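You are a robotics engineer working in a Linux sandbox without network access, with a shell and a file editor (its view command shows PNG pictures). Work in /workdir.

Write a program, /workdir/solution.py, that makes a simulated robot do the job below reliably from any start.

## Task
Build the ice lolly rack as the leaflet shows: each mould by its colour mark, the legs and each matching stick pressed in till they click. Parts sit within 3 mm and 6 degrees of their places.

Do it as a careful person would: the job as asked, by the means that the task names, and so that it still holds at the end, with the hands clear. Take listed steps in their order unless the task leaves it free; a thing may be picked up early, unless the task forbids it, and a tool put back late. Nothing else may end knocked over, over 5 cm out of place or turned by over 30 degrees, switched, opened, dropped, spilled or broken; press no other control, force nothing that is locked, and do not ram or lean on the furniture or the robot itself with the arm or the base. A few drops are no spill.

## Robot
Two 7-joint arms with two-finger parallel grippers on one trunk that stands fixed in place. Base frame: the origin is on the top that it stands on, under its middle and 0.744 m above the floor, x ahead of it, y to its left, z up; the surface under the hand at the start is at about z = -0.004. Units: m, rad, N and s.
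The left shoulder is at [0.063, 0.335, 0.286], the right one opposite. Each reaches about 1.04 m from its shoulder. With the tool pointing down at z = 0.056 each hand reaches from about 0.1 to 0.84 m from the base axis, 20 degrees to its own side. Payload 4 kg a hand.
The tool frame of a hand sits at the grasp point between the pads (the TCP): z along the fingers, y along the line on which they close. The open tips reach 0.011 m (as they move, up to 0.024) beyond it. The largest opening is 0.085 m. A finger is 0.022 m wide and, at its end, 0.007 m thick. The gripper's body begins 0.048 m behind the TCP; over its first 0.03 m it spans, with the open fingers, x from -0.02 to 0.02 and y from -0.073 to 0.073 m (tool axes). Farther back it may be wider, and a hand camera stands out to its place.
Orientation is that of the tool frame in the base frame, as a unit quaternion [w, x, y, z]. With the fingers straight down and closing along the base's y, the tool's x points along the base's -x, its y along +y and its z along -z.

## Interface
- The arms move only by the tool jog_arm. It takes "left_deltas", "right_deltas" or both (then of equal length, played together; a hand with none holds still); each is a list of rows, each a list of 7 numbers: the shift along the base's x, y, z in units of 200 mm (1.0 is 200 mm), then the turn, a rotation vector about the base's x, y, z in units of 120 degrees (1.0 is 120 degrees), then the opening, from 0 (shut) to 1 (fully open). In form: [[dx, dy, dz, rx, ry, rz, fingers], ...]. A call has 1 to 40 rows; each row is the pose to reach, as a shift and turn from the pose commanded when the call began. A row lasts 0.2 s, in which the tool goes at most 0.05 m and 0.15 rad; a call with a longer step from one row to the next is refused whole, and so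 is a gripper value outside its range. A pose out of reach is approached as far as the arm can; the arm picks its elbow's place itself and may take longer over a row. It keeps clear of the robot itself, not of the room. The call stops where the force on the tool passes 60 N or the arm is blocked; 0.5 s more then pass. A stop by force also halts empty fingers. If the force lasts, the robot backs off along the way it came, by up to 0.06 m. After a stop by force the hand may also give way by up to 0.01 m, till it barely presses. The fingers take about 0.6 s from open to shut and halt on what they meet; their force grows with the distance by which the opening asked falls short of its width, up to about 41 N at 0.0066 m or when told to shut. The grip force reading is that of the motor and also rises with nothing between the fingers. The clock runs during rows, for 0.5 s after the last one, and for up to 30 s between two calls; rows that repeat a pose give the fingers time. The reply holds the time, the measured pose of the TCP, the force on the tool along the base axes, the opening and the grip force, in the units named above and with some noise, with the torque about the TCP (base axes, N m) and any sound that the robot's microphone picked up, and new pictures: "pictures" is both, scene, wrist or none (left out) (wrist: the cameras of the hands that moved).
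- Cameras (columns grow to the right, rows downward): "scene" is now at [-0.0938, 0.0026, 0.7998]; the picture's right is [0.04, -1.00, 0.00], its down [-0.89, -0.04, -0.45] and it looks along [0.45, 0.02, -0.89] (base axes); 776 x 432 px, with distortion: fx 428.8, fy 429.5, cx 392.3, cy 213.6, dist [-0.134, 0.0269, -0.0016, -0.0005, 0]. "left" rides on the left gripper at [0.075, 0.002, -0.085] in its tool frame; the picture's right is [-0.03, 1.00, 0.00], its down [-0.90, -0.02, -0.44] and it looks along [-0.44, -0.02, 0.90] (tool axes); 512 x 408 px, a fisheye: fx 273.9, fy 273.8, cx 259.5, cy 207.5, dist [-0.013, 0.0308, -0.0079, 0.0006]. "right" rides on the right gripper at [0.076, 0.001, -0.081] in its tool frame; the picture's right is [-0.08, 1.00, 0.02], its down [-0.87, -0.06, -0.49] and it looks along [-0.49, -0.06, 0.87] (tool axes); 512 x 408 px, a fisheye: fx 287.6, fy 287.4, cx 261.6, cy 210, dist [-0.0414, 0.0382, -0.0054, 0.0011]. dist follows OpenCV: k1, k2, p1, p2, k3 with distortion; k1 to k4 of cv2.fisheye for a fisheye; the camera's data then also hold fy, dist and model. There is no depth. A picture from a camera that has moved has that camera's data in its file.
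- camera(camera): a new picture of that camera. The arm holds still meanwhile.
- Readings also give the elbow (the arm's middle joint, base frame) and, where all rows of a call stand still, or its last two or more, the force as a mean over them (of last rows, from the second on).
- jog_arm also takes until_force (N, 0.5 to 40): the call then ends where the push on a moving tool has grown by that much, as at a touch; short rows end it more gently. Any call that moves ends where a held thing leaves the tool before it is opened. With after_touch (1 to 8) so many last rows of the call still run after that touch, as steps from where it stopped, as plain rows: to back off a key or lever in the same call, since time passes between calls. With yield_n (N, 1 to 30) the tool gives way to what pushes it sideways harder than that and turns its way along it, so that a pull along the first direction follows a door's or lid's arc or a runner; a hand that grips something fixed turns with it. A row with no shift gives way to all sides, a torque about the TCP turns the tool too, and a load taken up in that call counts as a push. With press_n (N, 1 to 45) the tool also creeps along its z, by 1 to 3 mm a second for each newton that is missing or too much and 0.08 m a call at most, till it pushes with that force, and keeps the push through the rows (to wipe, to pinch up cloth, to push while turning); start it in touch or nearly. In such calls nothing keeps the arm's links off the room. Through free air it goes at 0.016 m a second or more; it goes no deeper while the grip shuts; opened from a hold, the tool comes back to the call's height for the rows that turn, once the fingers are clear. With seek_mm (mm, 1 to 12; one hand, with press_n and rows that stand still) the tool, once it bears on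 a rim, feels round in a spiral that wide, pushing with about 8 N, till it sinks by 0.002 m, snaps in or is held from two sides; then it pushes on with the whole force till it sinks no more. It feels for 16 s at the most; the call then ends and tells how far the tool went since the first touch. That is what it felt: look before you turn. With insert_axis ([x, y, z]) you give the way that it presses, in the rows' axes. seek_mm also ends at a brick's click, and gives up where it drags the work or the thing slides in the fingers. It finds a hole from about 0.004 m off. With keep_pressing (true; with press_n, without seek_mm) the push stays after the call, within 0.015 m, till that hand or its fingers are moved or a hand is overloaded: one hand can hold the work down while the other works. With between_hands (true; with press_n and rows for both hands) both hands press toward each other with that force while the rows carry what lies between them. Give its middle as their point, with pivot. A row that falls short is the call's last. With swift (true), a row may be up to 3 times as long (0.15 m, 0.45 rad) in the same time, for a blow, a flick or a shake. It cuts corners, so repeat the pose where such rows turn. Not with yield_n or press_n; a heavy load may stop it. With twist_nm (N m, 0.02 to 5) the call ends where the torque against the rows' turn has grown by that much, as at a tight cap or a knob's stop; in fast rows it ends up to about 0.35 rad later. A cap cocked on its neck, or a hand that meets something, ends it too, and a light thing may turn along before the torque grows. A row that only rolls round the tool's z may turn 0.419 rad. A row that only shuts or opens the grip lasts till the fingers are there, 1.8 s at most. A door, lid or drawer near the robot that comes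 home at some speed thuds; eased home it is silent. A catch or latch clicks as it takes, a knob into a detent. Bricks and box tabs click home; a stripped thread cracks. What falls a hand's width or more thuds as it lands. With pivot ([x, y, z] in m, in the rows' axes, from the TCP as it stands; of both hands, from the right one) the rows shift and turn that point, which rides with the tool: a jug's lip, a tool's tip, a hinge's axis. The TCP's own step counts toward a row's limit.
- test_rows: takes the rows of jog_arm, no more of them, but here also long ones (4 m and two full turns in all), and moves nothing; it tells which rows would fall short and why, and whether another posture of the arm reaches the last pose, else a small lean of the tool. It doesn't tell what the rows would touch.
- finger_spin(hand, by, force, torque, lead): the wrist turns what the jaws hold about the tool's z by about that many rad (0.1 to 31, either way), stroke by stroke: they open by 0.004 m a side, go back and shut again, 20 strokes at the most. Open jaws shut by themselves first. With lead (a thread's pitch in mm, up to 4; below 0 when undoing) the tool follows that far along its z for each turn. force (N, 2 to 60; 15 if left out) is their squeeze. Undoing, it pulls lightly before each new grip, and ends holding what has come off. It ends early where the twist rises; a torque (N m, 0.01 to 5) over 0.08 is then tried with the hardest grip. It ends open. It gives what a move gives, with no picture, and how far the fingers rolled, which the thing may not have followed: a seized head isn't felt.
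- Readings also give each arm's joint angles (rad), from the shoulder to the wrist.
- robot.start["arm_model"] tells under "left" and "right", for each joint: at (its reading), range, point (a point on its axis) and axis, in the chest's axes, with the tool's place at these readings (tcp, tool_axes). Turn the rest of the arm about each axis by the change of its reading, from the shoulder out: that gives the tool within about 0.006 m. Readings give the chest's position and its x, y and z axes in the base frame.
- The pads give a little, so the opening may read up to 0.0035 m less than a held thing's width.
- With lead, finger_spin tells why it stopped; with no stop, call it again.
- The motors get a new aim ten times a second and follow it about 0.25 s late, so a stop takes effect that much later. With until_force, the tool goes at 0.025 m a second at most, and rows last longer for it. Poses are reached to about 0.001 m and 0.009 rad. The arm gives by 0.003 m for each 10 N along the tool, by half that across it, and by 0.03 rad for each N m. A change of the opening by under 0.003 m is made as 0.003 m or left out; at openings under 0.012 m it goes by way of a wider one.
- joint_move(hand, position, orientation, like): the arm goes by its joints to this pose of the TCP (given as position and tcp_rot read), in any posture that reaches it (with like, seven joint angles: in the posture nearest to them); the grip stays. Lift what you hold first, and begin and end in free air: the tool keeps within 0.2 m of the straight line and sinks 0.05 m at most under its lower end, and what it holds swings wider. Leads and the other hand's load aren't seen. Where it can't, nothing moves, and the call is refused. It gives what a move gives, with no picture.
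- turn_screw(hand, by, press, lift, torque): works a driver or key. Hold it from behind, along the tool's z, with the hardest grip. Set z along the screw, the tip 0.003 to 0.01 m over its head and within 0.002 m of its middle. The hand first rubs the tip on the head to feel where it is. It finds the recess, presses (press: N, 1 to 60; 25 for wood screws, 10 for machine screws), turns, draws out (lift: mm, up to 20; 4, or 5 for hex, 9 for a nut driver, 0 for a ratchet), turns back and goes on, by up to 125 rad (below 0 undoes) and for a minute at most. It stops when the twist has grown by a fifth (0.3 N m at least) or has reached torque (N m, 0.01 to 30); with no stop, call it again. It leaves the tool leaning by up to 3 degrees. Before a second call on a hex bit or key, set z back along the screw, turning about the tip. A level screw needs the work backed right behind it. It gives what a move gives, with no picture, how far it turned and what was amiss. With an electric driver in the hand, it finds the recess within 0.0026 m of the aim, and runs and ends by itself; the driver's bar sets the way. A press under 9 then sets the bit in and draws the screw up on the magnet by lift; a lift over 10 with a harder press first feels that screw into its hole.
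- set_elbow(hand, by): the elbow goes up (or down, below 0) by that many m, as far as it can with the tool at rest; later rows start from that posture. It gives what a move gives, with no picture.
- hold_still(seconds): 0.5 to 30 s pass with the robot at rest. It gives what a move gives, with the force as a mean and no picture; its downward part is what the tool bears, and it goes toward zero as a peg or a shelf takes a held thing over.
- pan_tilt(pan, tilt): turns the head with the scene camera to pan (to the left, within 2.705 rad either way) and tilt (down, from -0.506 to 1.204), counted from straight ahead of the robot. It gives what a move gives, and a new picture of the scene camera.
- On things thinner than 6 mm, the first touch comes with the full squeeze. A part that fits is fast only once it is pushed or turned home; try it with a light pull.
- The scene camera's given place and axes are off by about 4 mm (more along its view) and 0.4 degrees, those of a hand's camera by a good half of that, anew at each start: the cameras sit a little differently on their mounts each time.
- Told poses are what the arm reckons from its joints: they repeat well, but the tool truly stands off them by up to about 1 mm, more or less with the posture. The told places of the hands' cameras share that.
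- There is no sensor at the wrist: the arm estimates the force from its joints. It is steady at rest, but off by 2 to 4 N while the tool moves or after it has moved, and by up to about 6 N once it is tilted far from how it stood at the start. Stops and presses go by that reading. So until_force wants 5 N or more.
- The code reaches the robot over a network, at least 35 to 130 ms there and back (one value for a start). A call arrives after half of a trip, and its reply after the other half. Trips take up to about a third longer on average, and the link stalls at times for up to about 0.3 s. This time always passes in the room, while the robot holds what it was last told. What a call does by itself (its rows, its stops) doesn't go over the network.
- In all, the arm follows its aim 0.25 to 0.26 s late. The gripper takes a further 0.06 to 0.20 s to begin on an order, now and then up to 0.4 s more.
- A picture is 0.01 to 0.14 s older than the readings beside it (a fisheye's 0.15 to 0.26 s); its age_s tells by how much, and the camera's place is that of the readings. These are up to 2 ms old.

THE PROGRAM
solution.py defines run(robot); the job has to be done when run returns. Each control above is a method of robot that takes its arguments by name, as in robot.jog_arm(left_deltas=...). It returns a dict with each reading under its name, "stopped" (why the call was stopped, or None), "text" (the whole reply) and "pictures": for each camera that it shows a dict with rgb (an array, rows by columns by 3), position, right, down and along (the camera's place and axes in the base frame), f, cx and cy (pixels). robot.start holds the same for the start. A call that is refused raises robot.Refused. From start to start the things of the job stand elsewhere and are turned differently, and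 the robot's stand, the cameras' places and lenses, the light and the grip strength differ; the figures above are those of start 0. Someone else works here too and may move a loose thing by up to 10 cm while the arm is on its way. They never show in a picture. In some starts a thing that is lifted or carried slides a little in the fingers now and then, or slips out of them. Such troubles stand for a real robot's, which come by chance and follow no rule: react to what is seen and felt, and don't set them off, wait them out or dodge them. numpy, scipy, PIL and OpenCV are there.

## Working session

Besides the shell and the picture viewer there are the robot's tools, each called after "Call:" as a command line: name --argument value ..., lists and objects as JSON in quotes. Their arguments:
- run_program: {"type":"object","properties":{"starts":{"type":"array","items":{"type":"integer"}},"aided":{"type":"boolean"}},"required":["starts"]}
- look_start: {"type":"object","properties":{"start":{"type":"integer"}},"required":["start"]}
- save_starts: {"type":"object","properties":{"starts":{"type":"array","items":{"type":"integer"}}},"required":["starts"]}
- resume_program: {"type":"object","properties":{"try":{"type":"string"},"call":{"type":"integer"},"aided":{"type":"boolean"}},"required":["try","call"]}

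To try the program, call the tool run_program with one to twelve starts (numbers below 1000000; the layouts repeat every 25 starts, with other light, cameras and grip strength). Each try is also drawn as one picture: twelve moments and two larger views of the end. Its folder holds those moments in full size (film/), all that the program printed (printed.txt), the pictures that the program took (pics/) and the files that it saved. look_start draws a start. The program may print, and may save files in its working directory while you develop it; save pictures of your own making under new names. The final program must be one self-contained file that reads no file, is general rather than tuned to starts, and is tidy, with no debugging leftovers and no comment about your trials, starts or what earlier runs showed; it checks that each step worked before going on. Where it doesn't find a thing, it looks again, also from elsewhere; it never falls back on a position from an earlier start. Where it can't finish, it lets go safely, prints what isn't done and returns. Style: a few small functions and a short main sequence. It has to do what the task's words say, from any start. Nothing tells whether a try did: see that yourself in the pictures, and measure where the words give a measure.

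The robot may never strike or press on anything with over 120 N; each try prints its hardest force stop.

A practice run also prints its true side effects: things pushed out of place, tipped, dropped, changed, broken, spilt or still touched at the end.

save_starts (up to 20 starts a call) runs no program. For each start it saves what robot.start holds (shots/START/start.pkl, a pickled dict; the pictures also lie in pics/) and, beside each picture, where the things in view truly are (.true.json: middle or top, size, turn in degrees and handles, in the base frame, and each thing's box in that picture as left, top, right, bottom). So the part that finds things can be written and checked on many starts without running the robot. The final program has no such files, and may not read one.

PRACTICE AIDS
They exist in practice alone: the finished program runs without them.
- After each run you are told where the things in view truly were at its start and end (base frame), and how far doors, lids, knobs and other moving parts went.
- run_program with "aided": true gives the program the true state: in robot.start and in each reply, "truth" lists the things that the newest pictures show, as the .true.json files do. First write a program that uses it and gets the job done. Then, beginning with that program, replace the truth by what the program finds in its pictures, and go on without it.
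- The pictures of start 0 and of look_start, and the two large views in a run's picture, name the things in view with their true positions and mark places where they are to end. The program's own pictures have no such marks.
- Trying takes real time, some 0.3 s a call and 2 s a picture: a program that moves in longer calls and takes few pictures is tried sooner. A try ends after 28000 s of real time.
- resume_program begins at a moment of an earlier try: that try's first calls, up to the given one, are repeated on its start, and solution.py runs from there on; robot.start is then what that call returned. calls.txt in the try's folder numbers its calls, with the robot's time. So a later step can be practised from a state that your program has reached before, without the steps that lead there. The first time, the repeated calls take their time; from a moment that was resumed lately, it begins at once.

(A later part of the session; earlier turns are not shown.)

```bash
cd /workdir && ls && cat build.sh && wc -l p*.py && cat p1_*.py p2_*.py
```

```text
__pycache__
_all.py
a.txt
b.txt
bak
body.py
both.sh
brief.py
build.sh
colstat.py
debug.py
dev.py
dry.py
ds.py
ed.py
fix_ba.pkl
geo.py
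lg.sh
montage.py
mot.py
mv.py
off.sh
p1_core.py
p2_search.py
p3_things.py
p4_hand.py
p5_scene.py
p6_grips.py
p7_job.py
pics
res.json
res.py
res.sh
rp.py
runs
shapes0.py
shots
show.py
solution.py
start0
sv
sv.py
t1.py
t10.py
t11.py
t12.py
t13.py
t14.py
t15.py
t16.py
t17.py
t18.py
t19.py
t2.py
t20.py
t21.py
t22.py
t23.py
t23.txt
t3.py
t4.py
t5.py
t6.py
t7.py
t8.py
t9.py
truth.py
v
x1.py
x2.py
xp.py
cd /workdir
python - "$@" <<'P'
import glob,sys
src='\n\n'.join(open(f).read() for f in sorted(glob.glob('/workdir/p[0-9]_*.py')))
if len(sys.argv)>1: src+='\n\n'+''.join(open('/workdir/'+f+'.py').read() for f in sys.argv[1:])
open('/workdir/solution.py','w').write(src)
compile(src,'solution.py','exec')
P
  205 p1_core.py
  227 p2_search.py
  134 p3_things.py
  189 p4_hand.py
  188 p5_scene.py
  101 p6_grips.py
  268 p7_job.py
 1312 total
"""Builds the ice lolly rack in the leaflet's order: legs, plate, moulds, sticks.

Things are found in the hand cameras' pictures by matching their shapes. A part that
stands is taken from above by the hand that suits it best. A part that lies is pinched
by the left hand, turned upright and passed to the right one.
"""
from contextlib import suppress
from dataclasses import dataclass, field, replace
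from functools import cached_property, lru_cache
from itertools import product

import cv2
import numpy as np
from numpy.linalg import inv, norm
from scipy.spatial import ConvexHull
from scipy.spatial.transform import Rotation

MM = 0.001
HUES = {"teal": 178, "blue": 223, "purple": 273, "pink": 342,
        "red": 2, "orange": 23, "yellow": 46, "green": 112}
HOLES = {colour: (52 * (k % 4) - 78, 36 if k < 4 else -36) for k, colour in enumerate(HUES)}
SOCKETS = (-114, 114)


class Failed(Exception):
    """A step did not work."""


# ---------------------------------------------------------------- poses

def pose(at=(0, 0, 0), turn=(0, 0, 0)):
    frame = np.eye(4)
    frame[:3, :3] = cv2.Rodrigues(np.array(turn, float))[0]
    frame[:3, 3] = at
    return frame


def level(at, yaw):
    return pose(at, (0, 0, yaw))


def downward(at, yaw):
    """A tool that points down, with its camera toward the yaw."""
    return level(at, yaw) @ pose(turn=(np.pi, 0, 0))


def raised(frame, by):
    return pose((0, 0, by)) @ frame


def moved_to(frame, at):
    return pose(at - frame[:3, 3]) @ frame


def apply(frame, points):
    return np.asarray(points, float) @ frame[:3, :3].T + frame[:3, 3]


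def unit(vectors):
    return vectors / (norm(vectors, axis=-1, keepdims=True) + 1e-12)


def wrap(angle, period=2 * np.pi):
    return (angle + period / 2) % period - period / 2


def bearing(vector):
    return np.arctan2(vector[1], vector[0])


def tilt_of(frame):
    return np.arccos(np.clip(frame[2, 2], -1, 1))


def change(start, end):
    """The shift and the turn that lead from one pose to the other."""
    return end[:3, 3] - start[:3, 3], Rotation.from_matrix(end[:3, :3] @ start[:3, :3].T).as_rotvec()


def between(start, end, share):
    shift, turn = change(start, end)
    return moved_to(pose(turn=turn * share) @ start, start[:3, 3] + shift * share)


def apart(one, other):
    return norm(one[:3, 3] - other[:3, 3])


def around(at, reach):
    return [(middle - reach, middle + reach) for middle in at[:2]]


# ---------------------------------------------------------------- shapes, given in mm

def ring(length, width, z, at=(0, 0), radius=0):
    """Corners of a level, rounded rectangle, counter-clockwise."""
    corners = []
    for quarter, (sx, sy) in enumerate(((1, 1), (-1, 1), (-1, -1), (1, -1))):
        for angle in (quarter + np.linspace(0, 1, 4 if radius else 1)) * np.pi / 2:
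            corners.append((at[0] + sx * (length / 2 - radius) + radius * np.cos(angle),
                            at[1] + sy * (width / 2 - radius) + radius * np.sin(angle), z))
    return np.array(corners)


def oval(length, width, *heights):
    """Corners of a level, squarish ellipse at each of the heights."""
    angles = np.linspace(0, 2 * np.pi, 20, endpoint=False)
    circle = np.column_stack([np.cos(angles), np.sin(angles)])
    corners = circle / norm(circle, 3, axis=1, keepdims=True) * (length / 2, width / 2)
    return np.array([(x, y, z) for z in heights for x, y in corners])


def box(length, width, bottom, top, at=(0, 0)):
    return np.vstack([ring(length, width, z, at) for z in (bottom, top)])


def edge_samples(start, end, face, other_face, outward):
    """Rows of: a point on the edge, its direction, the two faces' normals, the way out."""
    count = int(np.ceil(norm(end - start) / (3 * MM)))
    direction = unit(end - start)
    return [(start + (end - start) * (k + 0.5) / count, direction, face, other_face, outward) for k in range(count)]


class Solid:
    """A convex body."""

    def __init__(self, corners):
        self.hull = ConvexHull(corners)
        planes = np.unique(self.hull.equations.round(6), axis=0)
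        self.normals, self.offsets = planes[:, :3], planes[:, 3:]

    def distance(self, points):
        return (self.normals @ points.T + self.offsets).max(0)

    def hit(self, eye, rays, grown=0.0):
        """How far each ray goes till it enters the body; inf if it misses."""
        slope = self.normals @ rays.T + 1e-12
        reach = (grown - self.offsets - self.normals @ eye[:, None]) / slope
        enter = np.where(slope < 0, reach, 0).max(0)
        return np.where((0 < enter) & (enter < np.where(slope > 0, reach, np.inf).min(0)), enter, np.inf)

    def edges(self):
        hull, rows = self.hull, []
        for face, neighbours in enumerate(hull.neighbors):
            for corner, other in enumerate(neighbours):
                a, b = hull.equations[[face, other], :3]
                if face < other and a @ b < 0.999:
                    rows += edge_samples(*hull.points[np.delete(hull.simplices[face], corner)], a, b, unit(a + b))
        return rows


class Shape:
    """Convex bodies, and the rims of bright level faces (holes run clockwise)."""

    def __init__(self, scale, bodies=(), rims=()):
        self.solids = [Solid(corners * scale * MM) for corners in bodies]
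        up = np.array([0, 0, 1.0])
        groups = [[row for rim in rims for a, b in zip(rim, np.roll(rim, -1, 0))
                   for row in edge_samples(a * scale * MM, b * scale * MM, up, -up, unit(np.cross(b - a, up)))]]
        groups += [solid.edges() for solid in self.solids]
        self.samples = np.array(sum(groups, []))
        self.owner = np.repeat(np.arange(len(groups)) - 1, [len(group) for group in groups])
        self.radius = norm(self.samples[:, 0], axis=1).max()

    @cached_property
    def points(self):
        return np.vstack([self.samples[::3, 0]] + [solid.hull.points for solid in self.solids])

    def distance(self, points):
        return np.min([solid.distance(points) for solid in self.solids], axis=0)

    def gap(self, other, frame):
        """The distance to another shape at that pose in this one's frame; below 0 if they overlap."""
        return min(self.distance(apply(frame, other.points)).min(), other.distance(apply(inv(frame), self.points)).min())

    def outline(self, eye):
        """Points, directions and ways out of the outline seen from the eye."""
        sight = self.samples[:, 0] - eye
        grazing = (self.samples[:, 2] * sight).sum(1) * (self.samples[:, 3] * sight).sum(1) < 0
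        samples, owner, sight = self.samples[grazing], self.owner[grazing], sight[grazing]
        limit = np.where(owner < 0, norm(sight, axis=1) - MM, 1e3)
        free = np.ones(len(samples), bool)
        for k, solid in enumerate(self.solids):
            free &= (owner == k) | (solid.hit(eye, unit(sight)) > limit)
        return samples[free, 0], samples[free, 1], samples[free, 4]


def tip_reach(opening):
    """How far the finger tips reach beyond the TCP at an opening."""
    return np.sqrt(0.05715 ** 2 - (opening / 2 - 0.005) ** 2) - 0.0325


@lru_cache(maxsize=None)
def gripper_in_mm(opening):
    half, tip = opening / 2, tip_reach(opening * MM) / MM
    finger = [(22, half, half + 7, tip - 37, tip), (18, half + 7, half + 14, tip - 40, tip - 5),
              (40, half + 1, half + 32, tip - 60, tip - 38), (40, 10, 62 + half / 6, -95, tip - 55)]
    fingers = [box(length, outer - inner, back, front, (0, side * (inner + outer) / 2))
               for length, inner, outer, back, front in finger for side in (1, -1)]
    palm, camera = box(72, 88, -140, -63), box(34, 32, -118, -80, (86, 0))
    return Shape(1, fingers + [palm, camera, box(125, 92, -185, -140, (17, 0)), oval(100, 100, -350, -185)])


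def gripper(opening):
    return gripper_in_mm(round(opening / MM))
# ---------------------------------------------------------------- pictures

def sample(image, pixels):
    return cv2.remap(image, pixels.astype(np.float32), None, cv2.INTER_LINEAR)


def make_channel(rgb, name):
    """A picture of how much each pixel looks like what the name says."""
    if name == "white":
        return rgb.min(2)
    if name == "dark":
        return -rgb.max(2)
    if name == "relief":
        light = np.log(rgb.min(2) + 0.15)
        return np.clip(4 * (cv2.GaussianBlur(light, (0, 0), 0.8) - cv2.GaussianBlur(light, (0, 0), 4)), -0.5, 0.5)
    hue, saturation, value = cv2.split(cv2.cvtColor(cv2.GaussianBlur(rgb, (0, 0), 0.7), cv2.COLOR_RGB2HSV))
    purity = saturation * value / (value + 0.1)
    if name == "plain":
        return -np.maximum(np.tanh(np.hypot(*np.gradient(np.log(value + 0.15))) / 0.05), purity > 0.3)
    off = np.abs(wrap(hue - HUES[name], 360))
    rival = np.min([np.abs(wrap(hue - HUES[other], 360)) for other in HUES if other != name], axis=0)
    return purity * np.clip((rival - off) / 8 + 0.75, 0, 1) * np.clip((35 - off) / 10, 0, 1)


class View:
    """A fisheye picture, its camera's pose and how far each ray is free of known things."""

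    COARSE = 4

    def __init__(self, picture, tool, opening):
        self.tool, self.opening, self.channels = tool, opening, {}
        axes = Rotation.from_matrix(np.column_stack([picture[way] for way in ("right", "down", "along")]))
        self.frame = self.told = pose(picture["position"], axes.as_rotvec())
        self.focal = np.array([picture["f"], picture["fy"]])
        self.centre = np.array([picture["cx"], picture["cy"]])
        self.lens = np.append(np.asarray(picture["dist"])[3::-1], 1)
        rgb = picture["rgb"].astype(np.float32)
        lit = rgb[::4, ::4].reshape(-1, 3)
        lit = lit[lit.mean(1) >= np.median(lit.mean(1))] + 1e-3
        self.rgb = (rgb / np.median(lit / lit.mean(1, keepdims=True), axis=0) / np.median(lit)).astype(np.float32)
        rows, columns = np.mgrid[:rgb.shape[0]:self.COARSE, :rgb.shape[1]:self.COARSE]
        self.rays = self.directions(np.dstack([columns, rows]) + (self.COARSE - 1) / 2)
        self.hide_behind([])

    def channel(self, name):
        if name not in self.channels:
            self.channels[name] = make_channel(self.rgb, name).astype(np.float32)
        return self.channels[name]

    def directions(self, pixels):
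        flat = (pixels - self.centre) / self.focal
        angle = radius = norm(flat, axis=-1, keepdims=True)
        for _ in range(6):
            angle = radius / np.polyval(self.lens, angle ** 2)
        return np.concatenate([unit(flat) * np.sin(angle), np.cos(angle)], -1)

    def project(self, points):
        local = (points - self.frame[:3, 3]) @ self.frame[:3, :3]
        radius = np.hypot(local[..., :1], local[..., 1:2]) + 1e-12
        angle = np.arctan2(radius, local[..., 2:])
        return self.centre + self.focal * local[..., :2] * (angle * np.polyval(self.lens, angle ** 2) / radius)

    def hide_behind(self, bodies):
        self.free = np.where(self.rays[..., 2] > 0.55, 10, 0).astype(np.float32)
        self.free[[0, -1]] = self.free[:, [0, -1]] = 0
        for shape, frame in bodies:
            local = inv(frame) @ self.frame
            eye, rays = local[:3, 3], self.rays @ local[:3, :3].T
            near = eye @ eye - (rays @ eye) ** 2 < (shape.radius + 5 * MM) ** 2
            for solid in shape.solids:
                self.free[near] = np.minimum(self.free[near], solid.hit(eye, rays[near], 3 * MM) + 5 * MM)

    def sees(self, points, pixels):
        column, row = np.moveaxis(np.clip(pixels / self.COARSE, 0, np.array(self.free.shape[::-1]) - 1), -1, 0)
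        return norm(points - self.frame[:3, 3], axis=-1) < self.free[row.astype(int), column.astype(int)]


# ---------------------------------------------------------------- matching shapes

@dataclass
class Look:
    """How a thing shows in pictures, and the ways in which it may rest."""

    shape: Shape
    rests: list
    channel: str = "white"      # in which its outline shows
    cue: str = "relief"         # in which it is searched for
    step: float = 2 * MM        # of the search
    period: float = np.pi       # of its turns about the vertical
    tilt: float = 0.0           # how far it may lean from a rest
    guesses: int = 12           # how many of the search's finds are matched closely
    enough: float = 0.45        # the support from which it counts as found
    probes: list = None         # points where the cue is high, and low
    marks: dict = field(default_factory=dict)

    def __post_init__(self):
        if self.probes is None:
            samples = self.shape.samples[np.linspace(0, len(self.shape.samples) - 1, 80).astype(int)]
            self.probes = [samples[:, 0] + by * samples[:, 4] for by in (-2 * MM, 1.5 * self.step)]


@dataclass
class Match:
    """A pose, the share of its outline that lies on edges, and how many points of it are in sight."""

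    frame: np.ndarray
    share: float = 0
    seen: int = 0

    @property
    def support(self):
        return self.share * self.seen / (self.seen + 10)


def match_edges(shape, frame, view, channel, reach):
    """For each outline point in sight: its place, its pull on the picture, the gap to the nearest edge."""
    points, along, out = shape.outline(apply(inv(frame), view.frame[:3, 3]))
    points = apply(frame, points)
    pixels = view.project(points)
    seen = view.sees(points, pixels)
    if not seen.any():
        return np.zeros((0, 3)), np.zeros((0, 3)), np.zeros(0)
    points, pixels = points[seen], pixels[seen]
    slopes = (view.project(points[:, None] + 1e-5 * np.eye(3)) - pixels[:, None]) / 1e-5
    along, out = (np.einsum("ni,nij->nj", way[seen] @ frame[:3, :3].T, slopes) for way in (along, out))
    normal = unit(along[:, ::-1] * (1, -1))
    normal *= np.where((normal * out).sum(1) < 0, -1, 1)[:, None]
    steps = np.arange(-reach - 3, reach + 3.1, 0.5)
    profile = sample(view.channel(channel), pixels[:, None] + steps[:, None] * normal[:, None])
    fall = cv2.GaussianBlur(profile[:, :-2] - profile[:, 2:], (5, 1), 1.0)
    inside, outside = profile[:, :-12], profile[:, 12:]
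    valid = inside - outside > (np.maximum(0.12, outside / 2) if channel in HUES else 0.06)
    score = fall[:, 5:-5] * valid * np.exp(-(steps[6:-6] / reach) ** 2)
    best, each = score.argmax(1) + 5, np.arange(len(points))
    before, peak, after = (fall[each, best + k] for k in (-1, 0, 1))
    gap = steps[best + 1] + np.clip(0.25 * (after - before) / np.maximum(2 * peak - before - after, 1e-6), -1, 1)
    return points, np.einsum("nij,nj->ni", slopes, normal), np.where(score.max(1) > 0.01, gap, 1e3)


def fit(shape, frame, views, channel, slack, reaches=(8, 6, 4, 3, 2, 2), axes=np.eye(3)):
    """Moves a shape onto its edges in the views.

    slack: how far it may shift along the axes, turn about them, and grow.
    """
    slack, moved = np.append(slack, 0.3), np.zeros(8)
    for reach in reaches:
        edges = [match_edges(shape, frame, view, channel, reach) for view in views]
        points, pull, gap = map(np.concatenate, zip(*edges))
        if len(gap) < 10:
            return Match(frame)
        arm = points - frame[:3, 3]
        slopes = np.column_stack([pull @ axes, np.cross(arm, pull) @ axes, (arm * pull).sum(1), np.ones(len(gap))])
        slopes, step = slopes * slack, np.zeros(8)
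        for width in (1.5 * reach, reach, 0.75 * reach):
            weighted = slopes.T * np.clip(1 - ((gap - slopes @ step) / width) ** 2, 0, 1) ** 2 / reach
            step = np.linalg.solve(weighted @ slopes + np.eye(8), weighted @ gap - moved)
        moved[:7] += step[:7]
        shift, turn, (growth, _) = np.split(step * slack, (3, 6))
        frame = moved_to(pose(turn=axes @ turn) @ frame @ np.diag([1 + growth] * 3 + [1]), frame[:3, 3] + axes @ shift)
    on_edge = np.abs(gap - slopes @ step) < np.maximum(1.2, 0.8 * MM * norm(pull, axis=1))
    return Match(frame, on_edge.mean(), max(len(edge[0]) for edge in edges))


class Evidence:
    """What the views show of a channel on a grid over an area, layer by layer."""

    def __init__(self, views, channel, area, step, border):
        self.views, self.channel, self.step, self.layers = views, channel, step, {}
        self.border = int(border / step) + 2
        self.xs, self.ys = (np.arange(low - self.border * step, high + (self.border + 1) * step, step)
                            for low, high in area)

    def layer(self, number):
        if number not in self.layers:
            points = np.stack(np.broadcast_arrays(self.xs[:, None], self.ys, self.step * number), -1)
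            total, count = 0, 0.5
            for view in self.views:
                pixels = view.project(points)
                weight = view.sees(points, pixels) * (0.35 / norm(points - view.frame[:3, 3], axis=-1)) ** 2
                total, count = total + weight * sample(view.channel(self.channel), pixels), count + weight
            self.layers[number] = (total / count).astype(np.float32)
        return self.layers[number]

    def mean_at(self, points):
        """The mean over the points, for each shift of them to a place in the area."""
        rows, columns = len(self.xs) - 2 * self.border, len(self.ys) - 2 * self.border
        total = np.zeros((rows, columns), np.float32)
        for row, column, layer in np.rint(points / self.step + (self.border, self.border, 0)).astype(int):
            total += self.layer(layer)[row:row + rows, column:column + columns]
        return total / len(points)

    def peaks(self, inside, outside, rest, yaws, count=4):
        """The shifts and turns of a resting shape at which its inside stands out most, with their scores."""
        best = turns = -1.0
        for yaw in yaws:
            frame = level((0, 0, 0), yaw) @ rest
            score = self.mean_at(apply(frame, inside)) - self.mean_at(apply(frame, outside))
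            best, turns = np.maximum(score, best), np.where(score > best, yaw, turns)
        for _ in range(count):
            row, column = np.unravel_index(best.argmax(), best.shape)
            at = self.xs[row + self.border], self.ys[column + self.border], 0
            yield best[row, column], level(at, turns[row, column]) @ rest
            cv2.circle(best, (int(column), int(row)), int(0.02 / self.step), -1, -1)


def marks_seen(marks, frame, views):
    """How clearly the views show the colour marks of a thing at that pose."""
    total = 0
    for view, (colour, at) in product(views, marks.items()):
        point = apply(frame, [[at]])
        pixel = view.project(point)
        total += (view.sees(point, pixel) * sample(view.channel(colour), pixel)).item()
    return total


def recognise(look, views, area, table):
    """The best match of a look in the area."""
    radius = norm(np.vstack(look.probes), axis=1).max()
    evidence = Evidence(views, look.cue, area, look.step, radius)
    yaws = np.arange(-look.period / 2, look.period / 2, 2 * look.step / radius)
    guesses = [guess for rest in look.rests for guess in evidence.peaks(*look.probes, raised(rest, table), yaws)]
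    slack = (0.01, 0.01, 0.003, look.tilt, look.tilt, 0.2, 0)
    matches = [(score, fit(look.shape, frame, views, look.channel, slack))
               for score, frame in sorted(guesses, key=lambda guess: -guess[0])[:look.guesses]]
    match = max(matches, key=lambda pair: pair[0] * pair[1].support ** 2)[1]
    match.frame = max(match.frame, match.frame @ level((0, 0, 0), np.pi), key=lambda f: marks_seen(look.marks, f, views))
    return match
```

```bash
cd /workdir && cat p3_*.py p4_*.py
```

```text
# ---------------------------------------------------------------- the things of the set

TUMBLED = [pose((0, 0, z), (tilt, 0, 0)) @ level((0, 0, 0), roll) for z, tilt, roll in
           product(np.arange(0.02, 0.18, 0.01), np.linspace(0, np.pi, 11), np.arange(4) * np.pi / 4)]


@dataclass(eq=False)
class Thing:
    """Something on the table: its bulk, how it looks, and where it is."""

    name: str
    bulk: Shape
    look: Look = None           # as it is laid out
    fallen: Look = None         # after a fall
    mouth: Look = None          # from close above, if that tells more
    frame: np.ndarray = None
    built: bool = False         # whether it is a piece of the rack by now

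    @property
    def corners(self):
        return apply(self.frame, self.bulk.points)

    @property
    def stands(self):
        return tilt_of(self.frame) < 0.6

    def gap(self, shape, frame):
        return self.bulk.gap(shape, inv(self.frame) @ frame)


@dataclass(eq=False)
class Part(Thing):
    """A thing that is to be built in."""

    anchor: Thing = None        # what it is built onto
    seat: np.ndarray = None     # its place in the anchor's frame
    entry: float = 0.0          # how far over its seat it is clear of the rack
    tips: float = 0.0           # the finger tips' height on it when it is held from above
    width: float = 0.0          # between the pads then
    pinches: tuple = ()         # places along it where it can be pinched when it lies
    passing: tuple = (0, 0)     # the range of those that leaves room for the other hand
    brim: float = 0.0           # the thickness of one that stands up when it lies
    turns: tuple = (0, np.pi)   # the ways round in which it fits
    clicks: bool = False
    tried: list = field(default_factory=list)

    @property
    def place(self):
        return (self.anchor.frame if self.anchor.built else self.anchor.place) @ self.seat


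def make_leaflet():
    slope = pose(turn=(0, -np.pi / 3, 0))
    board = ring(297, 420, 0, (148.5, 0))
    wedge = np.vstack([board, apply(inv(slope), ring(150, 420, 0, (75, 0)))])
    return Thing("leaflet", Shape(1, [wedge]), Look(Shape(1, rims=[board]), [slope], step=4 * MM, period=1.0, enough=0.3))


def make_base(scale):
    sockets = [(x, 0) for x in SOCKETS]
    rims = [ring(18, 104, 0, at) for at in sockets] + [ring(6.6, 92, 0, at)[::-1] for at in sockets]
    bodies = [box(18, 104, -14, 0, at) for at in sockets] + [box(256, 132, -20, -14)]
    look = Look(Shape(scale, rims=rims), [pose((0, 0, 20 * scale * MM))], enough=0.4)
    return Thing("base", Shape(scale, bodies), look, built=True)


def make_site(scale, base):
    """The space that the finished rack takes."""
    return Part("site", Shape(scale, [box(256, 148, -20, 85), box(190, 128, 85, 141)]), anchor=base, seat=pose())


def make_stand(scale):
    """The tray with the bridge that holds the sticks; the bridge is plain but for its edge and its eight slots."""
    mm = scale * MM
    slots = list(product((-90, -30, 30, 90), (-39, 39), [0]))
    plain = list(product((-114, -60, 0, 60, 114), range(-64, 65, 16), [0]))
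    edge = list(product(range(-110, 111, 20), (-72, 72), [0])) + list(product((-122, 122), range(-60, 61, 20), [0]))
    bridge = [box(244, 144, -5, 0)] + [box(5, 144, -64, 0, (x, 0)) for x in (-119.5, 119.5)]
    rim = [box(4, 322, -70, -59, (x, -77)) for x in (-134, 134)] + [box(272, 4, -70, -59, (0, y)) for y in (-236, 82)]
    tray = np.vstack([ring(272, 322, z, (0, -77), 12) for z in (-70, -59)])
    look = Look(Shape(scale, bridge + [tray], [ring(6, 16, 0, at) for at in slots]), [level((0, 0, 70 * mm), -np.pi / 2)],
                "dark", "plain", guesses=1, enough=0.25, probes=[np.array(plain) * mm, np.array(5 * slots + edge) * mm])
    return Thing("stick stand", Shape(scale, bridge + rim), look)


def make_leg(scale, base, socket):
    mm = scale * MM
    tops = [ring(length, 6, z, (x, 0)) for length, z, x in
            ((7, 0, -41.5), (12, 12, -30), (44, 0, 0), (12, 12, 30), (7, 0, 41.5))]
    bulk = Shape(scale, [box(90, 6, -87, 0)] + [box(16, 6, 0, 12, (x, 0)) for x in (-30, 30)])
    standing = Look(Shape(scale, rims=tops), [pose((0, 0, z * mm)) for z in (88, 92)])
    fallen = Look(bulk, [pose((0, 0, z * mm), (np.pi / 2, 0, 0)) for z in (4, 12, 20)], period=2 * np.pi, tilt=0.1)
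    return Part("leg", bulk, standing, fallen, anchor=base, seat=level((socket * mm, 0, 73 * mm), np.pi / 2),
                entry=14 * mm, tips=-22 * MM, width=6 * mm, pinches=(13 * MM,), passing=(0, 0.02), clicks=True)


def make_plate(scale, base):
    """It goes on with the teal row at the back, as on the leaflet."""
    mm = scale * MM
    holes = [ring(27, 49, 0, at, 9) for at in HOLES.values()]
    marks = {colour: ring(32, 8, 0, (x, np.sign(y) * 68)) for colour, (x, y) in HOLES.items()}
    slots = [ring(7, 17, 0, at) for at in product(SOCKETS, (-30, 30))]
    look = Look(Shape(scale, rims=[rim[::-1] for rim in [*holes, *marks.values(), *slots]]),
                [pose((0, 0, z * mm)) for z in (8, 16, 24)], step=3 * MM, tilt=0.1,
                marks={colour: corners.mean(0) * mm for colour, corners in marks.items()})
    fallen = replace(look, rests=[rest for rest in TUMBLED if tilt_of(rest) < 0.7 and rest[2, 3] < 0.125], period=2 * np.pi)
    return Part("plate", Shape(scale, [box(252, 148, -4, 0), box(40, 6, 0, 22)]), look, fallen, anchor=base,
                seat=level((0, 0, 77 * mm), 0 if base.frame[0, 1] > 0 else np.pi),
                entry=12 * mm, tips=3.5 * MM, width=6 * mm, turns=(0,))


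def colour_looks(shape, colour, rests, tilt):
    look = Look(shape, rests, colour, colour, 5 * MM, 2 * np.pi, tilt, enough=0.22)
    return look, replace(look, rests=TUMBLED, tilt=0.1, guesses=30)


def make_mould(scale, plate, colour):
    mm = scale * MM
    taper = np.vstack([oval(48, 26, -21), oval(37, 18, -100)])
    shape = Shape(scale, [oval(48, 26, -18, 0), oval(54, 32, -21, -18), taper])
    rests = [pose((0, 0, 103 * mm)), pose((0, 0, 20 * mm), (1.48, 0, 0)), pose((0, 0, 31 * mm), (0, 1.47, 0))]
    mouth = Look(Shape(scale, rims=[oval(43.7, 21.3, 0)]), rests[:1], "dark")
    return Part(colour + " mould", shape, *colour_looks(shape, colour, rests, 0.003), mouth, anchor=plate,
                seat=level(np.append(HOLES[colour], 21) * mm, np.pi / 2), entry=79 * mm, tips=-14 * mm, width=26 * mm,
                pinches=np.array([-70, -55, -85, -40, -5]) * mm, passing=(-0.1, -0.045))


def make_stick(scale, mould, colour):
    mm = scale * MM
    shape = Shape(scale, [oval(22, 10.4, 3, 43), oval(56, 32, 0, 3), oval(43, 22, -5, 0), box(14, 3, -64, -5)])
    rests = [pose((0, 0, z * mm), (tilt, 0, 0)) for z, tilt in ((75, 0), (18, 1.34), (18, 1.85))]
    return Part(colour + " stick", shape, *colour_looks(shape, colour, rests, 0.03), anchor=mould, seat=pose(),
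                entry=65 * mm, tips=11 * mm, width=10.4 * mm, passing=(-62 * mm, -25 * mm), brim=8 * mm, clicks=True,
                pinches=np.array([-38, -30, -46, -54, -60, 20, 30, 38, -20, -66, 45, -70, 0]) * mm)
# ---------------------------------------------------------------- the arms

OPEN = 0.085
HIGH = 0.30             # the TCP's height when it passes over everything
LINKS = (0.421, 0.314)  # the upper arm and the forearm
WRIST = 0.31            # behind the TCP
CAMERA = (0.07, 0, -0.1)
REACH = (0.25, 0.72)    # of the wrist from the shoulder
COLUMN = 0.15           # how near wrist and camera may come to the post of an arm


class Hand:
    """One arm: its readings, its moves, its camera and what it holds."""

    def __init__(self, robot, name):
        self.robot, self.name, self.reply = robot, name, robot.start
        self.side = 1 if name == "left" else -1
        self.shoulder = np.add(robot.start["chest position"], robot.start["arm_model"][name]["point"][1])
        self.aim, self.jaws = self.tool, OPEN
        self.camera_error = np.zeros(3)
        self.part = self.hold = self.purpose = None

    @property
    def tool(self):
        quaternion = np.roll(self.reply[self.name + "_tcp_rot"], -1)
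        return pose(self.reply[self.name + "_position"], Rotation.from_quat(quaternion).as_rotvec())

    @property
    def opening(self):
        return self.reply[self.name + "_opening"]

    @property
    def joints(self):
        return self.reply[self.name + "_joint angles"]

    @property
    def clicked(self):
        return any(sound in str(self.reply.get("heard")) for sound in ("snap", "click"))

    def wrist(self, tool):
        return apply(tool, (0, 0, -WRIST)) - self.shoulder

    def posture(self, tool):
        """The tool's lean from the vertical, and its twist from the camera facing away from the shoulder."""
        axis = np.array([tool[1, 2], -tool[0, 2], 0])
        lean = unit(axis) * np.arctan2(norm(axis), -tool[2, 2])
        return lean, wrap(bearing((pose(turn=-lean) @ tool)[:, 0]) - bearing(tool[:3, 3] - self.shoulder))

    def strain(self, tool, rise=0.0):
        """How awkward a pose is for the arm; inf if it, or the way up from it, is out of reach."""
        twist = abs(self.posture(tool)[1])
        x, y, _ = apply(tool, ((0, 0, -WRIST), CAMERA)).T
        cramped = np.hypot(x - self.shoulder[0], np.abs(y) - abs(self.shoulder[1])).min() < COLUMN
        if cramped or twist > 2.8 or norm(self.wrist(tool)) < REACH[0] or norm(self.wrist(raised(tool, rise))) > REACH[1]:
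            return np.inf
        return 0.1 * twist + max(0, twist - 2.2) * (1 if self.name == "left" else 4)

    def arrived(self, goal):
        """Takes in the readings after a move; tells whether it reached the goal."""
        shift, turn = change(self.tool, goal)
        reached = not self.reply["stopped"] and norm(shift) < 2.5 * MM and norm(turn) < 0.03
        self.aim = between(goal, self.tool, 0.3 if reached else 1)
        if self.part:
            self.part.frame = self.tool @ self.hold
            if self.opening < 1.5 * MM:
                part, self.part = self.part, None
                raise Failed(f"the {part.name} slipped out of the fingers")
        return reached

    def play(self, frames, **options):
        """Plays one row for each pose; tells whether the last one was reached."""
        changes = [change(self.aim, frame) for frame in frames]
        rows = [np.hstack([shift / 0.2, turn / np.radians(120), self.jaws / OPEN]).tolist() for shift, turn in changes]
        self.reply = self.robot.jog_arm(**{self.name + "_deltas": rows}, **options)
        return self.arrived(frames[-1])

    def swing(self, tool):
        """Goes by the joints, with the whole arm in one upright plane; tells whether it could."""
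        (upper, lower), wrist = LINKS, self.wrist(tool)
        bend = np.arccos(np.clip((wrist @ wrist - upper ** 2 - lower ** 2) / (2 * upper * lower), -1, 1))
        stoop = np.arccos(unit(wrist)[2]) - np.arcsin(lower * np.sin(bend) / norm(wrist))
        nod = np.pi - np.arctan2(tool[:2, 2] @ unit(wrist[:2]), -tool[2, 2]) - stoop - bend
        like = np.array([-self.side * bearing(wrist), stoop, 0, bend, 0, nod, -self.side * self.posture(tool)[1]])
        quaternion = np.roll(Rotation.from_matrix(tool[:3, :3]).as_quat(), 1)
        try:
            self.reply = self.robot.joint_move(hand=self.name, position=tool[:3, 3].tolist(),
                                               orientation=quaternion.tolist(), like=like.tolist())
        except self.robot.Refused:
            return False
        return self.arrived(tool)

    def tip(self, goal):
        """Tips the tool far up or down, by the joints where it can, so that the wrist does not flip."""
        for tool in [between(self.aim, goal, share) for share in (0.25, 0.5, 0.75, 1)]:
            if not self.swing(tool):
                self.go(tool)

    def lift_elbow(self):
        """Unwinds the shoulder, or brings the elbow back up, if it has swung out to a side."""
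        if abs(self.joints[2]) > 1.2 and self.aim[2, 3] > HIGH - 0.01:
            self.swing(self.aim)
        elbow, wrist = self.reply[self.name + "_elbow"] - self.shoulder, self.wrist(self.tool)
        if abs(norm(elbow[:2]) * np.sin(bearing(elbow) - bearing(wrist))) > 0.06:
            self.reply = self.robot.set_elbow(hand=self.name, by=0.1)

    def follow(self, goals, stride=0.045, **options):
        """Goes straight from goal to goal; tells whether it got to the end."""
        frames = []
        for start, goal in zip([self.aim] + goals, goals):
            shift, turn = change(start, goal)
            count = int(max(norm(shift) / stride, norm(turn) / 0.14)) + 1
            frames += [between(start, goal, (k + 1) / count) for k in range(count)]
        for stretch in np.array_split(frames, len(frames) // 20 + 1):
            if not options:
                self.lift_elbow()
            if not self.play([*stretch, stretch[-1]], **options):
                return False
        return True

    def go(self, *goals):
        """Moves through free air."""
        if self.follow(list(goals)):
            return
        if self.reply["stopped"] or apart(self.tool, goals[-1]) > 0.02 or not self.follow([goals[-1]]):
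            raise Failed(f"the {self.name} arm did not get where it should")

    def feel(self, goal, force=8):
        """Moves slowly till the goal or a touch; gives the distance that is left."""
        self.follow([goal], 5 * MM, until_force=force)
        return apart(self.tool, goal)

    def overhead(self, tool, height):
        """The pose at that height, or as high as the arm reaches there."""
        wrist = self.wrist(tool)
        headroom = np.sqrt(max(0, REACH[1] ** 2 - wrist[:2] @ wrist[:2])) - wrist[2]
        return raised(tool, min(height - tool[2, 3], headroom))

    def rise(self):
        if self.aim[2, 3] < HIGH - 0.01:
            self.go(self.overhead(self.aim, HIGH))

    def travel(self, goal, height=HIGH):
        """Up, across and down; it bends round the arm's own column and unwinds the wrist."""
        start, end = self.aim[:3, 3] - self.shoulder, goal[:3, 3] - self.shoulder
        (lean, twist), (end_lean, end_twist) = self.posture(self.aim), self.posture(goal)
        joint = -self.side * self.joints[6]
        yaw, end_yaw = bearing(start) + joint + wrap(twist - joint), bearing(end) + end_twist
        length = norm((end - start)[:2])
        count = int(max(length / 0.036, (norm(end_lean - lean) + abs(end_yaw - yaw)) / 0.135)) + 1
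        path = []
        for share in np.linspace(0, 1, count + 1):
            at = (start + (end - start) * share)[:2]
            berth = min(0.3, norm(start[:2]) + share * length / 2, norm(end[:2]) + (1 - share) * length / 2)
            at = np.append(self.shoulder[:2] + unit(at) * max(norm(at), berth), 0)
            frame = pose(at, lean + (end_lean - lean) * share) @ downward((0, 0, 0), yaw + (end_yaw - yaw) * share)
            path.append(self.overhead(frame, np.interp(share, (0, 1), np.maximum(height, (self.aim[2, 3], goal[2, 3])))))
        self.go(*path, goal)

    def set_jaws(self, opening):
        self.jaws = min(opening, OPEN)
        self.play([self.aim] * 3)

    def press(self, force, **options):
        self.play([self.aim] * 10, press_n=force, insert_axis=[0, 0, -1], **options)

    def release(self):
        self.part = None
        self.set_jaws(self.opening + 7 * MM)
        self.go(self.overhead(self.aim, self.aim[2, 3] + 0.06))

    def look(self):
        self.play([self.aim], pictures="wrist")
        return self.corrected(View(self.reply["pictures"][self.name], self.tool, self.opening))

    def corrected(self, view):
        view.frame = pose(-view.tool[:3, :3] @ self.camera_error) @ view.told
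        return view

    def calibrate(self, views):
        """Finds how the camera sits on its bracket from where it sees the open fingers' pads."""
        pads = Shape(1, rims=[ring(25, 37, z, (0, -9.7), 4) for z in (-42.6, 42.6)])
        for view in views:
            view.frame = inv(view.tool) @ view.told
            view.hide_behind([])
        match = fit(pads, pose(turn=(np.pi / 2, 0, 0)), views, "dark", (0.004, 0.004, 0.004, 0, 0, 0, 0),
                    (14, 10, 8, 6, 4, 3, 2, 2))
        self.camera_error = match.frame[:3, 3]
        for view in views:
            self.corrected(view)
```

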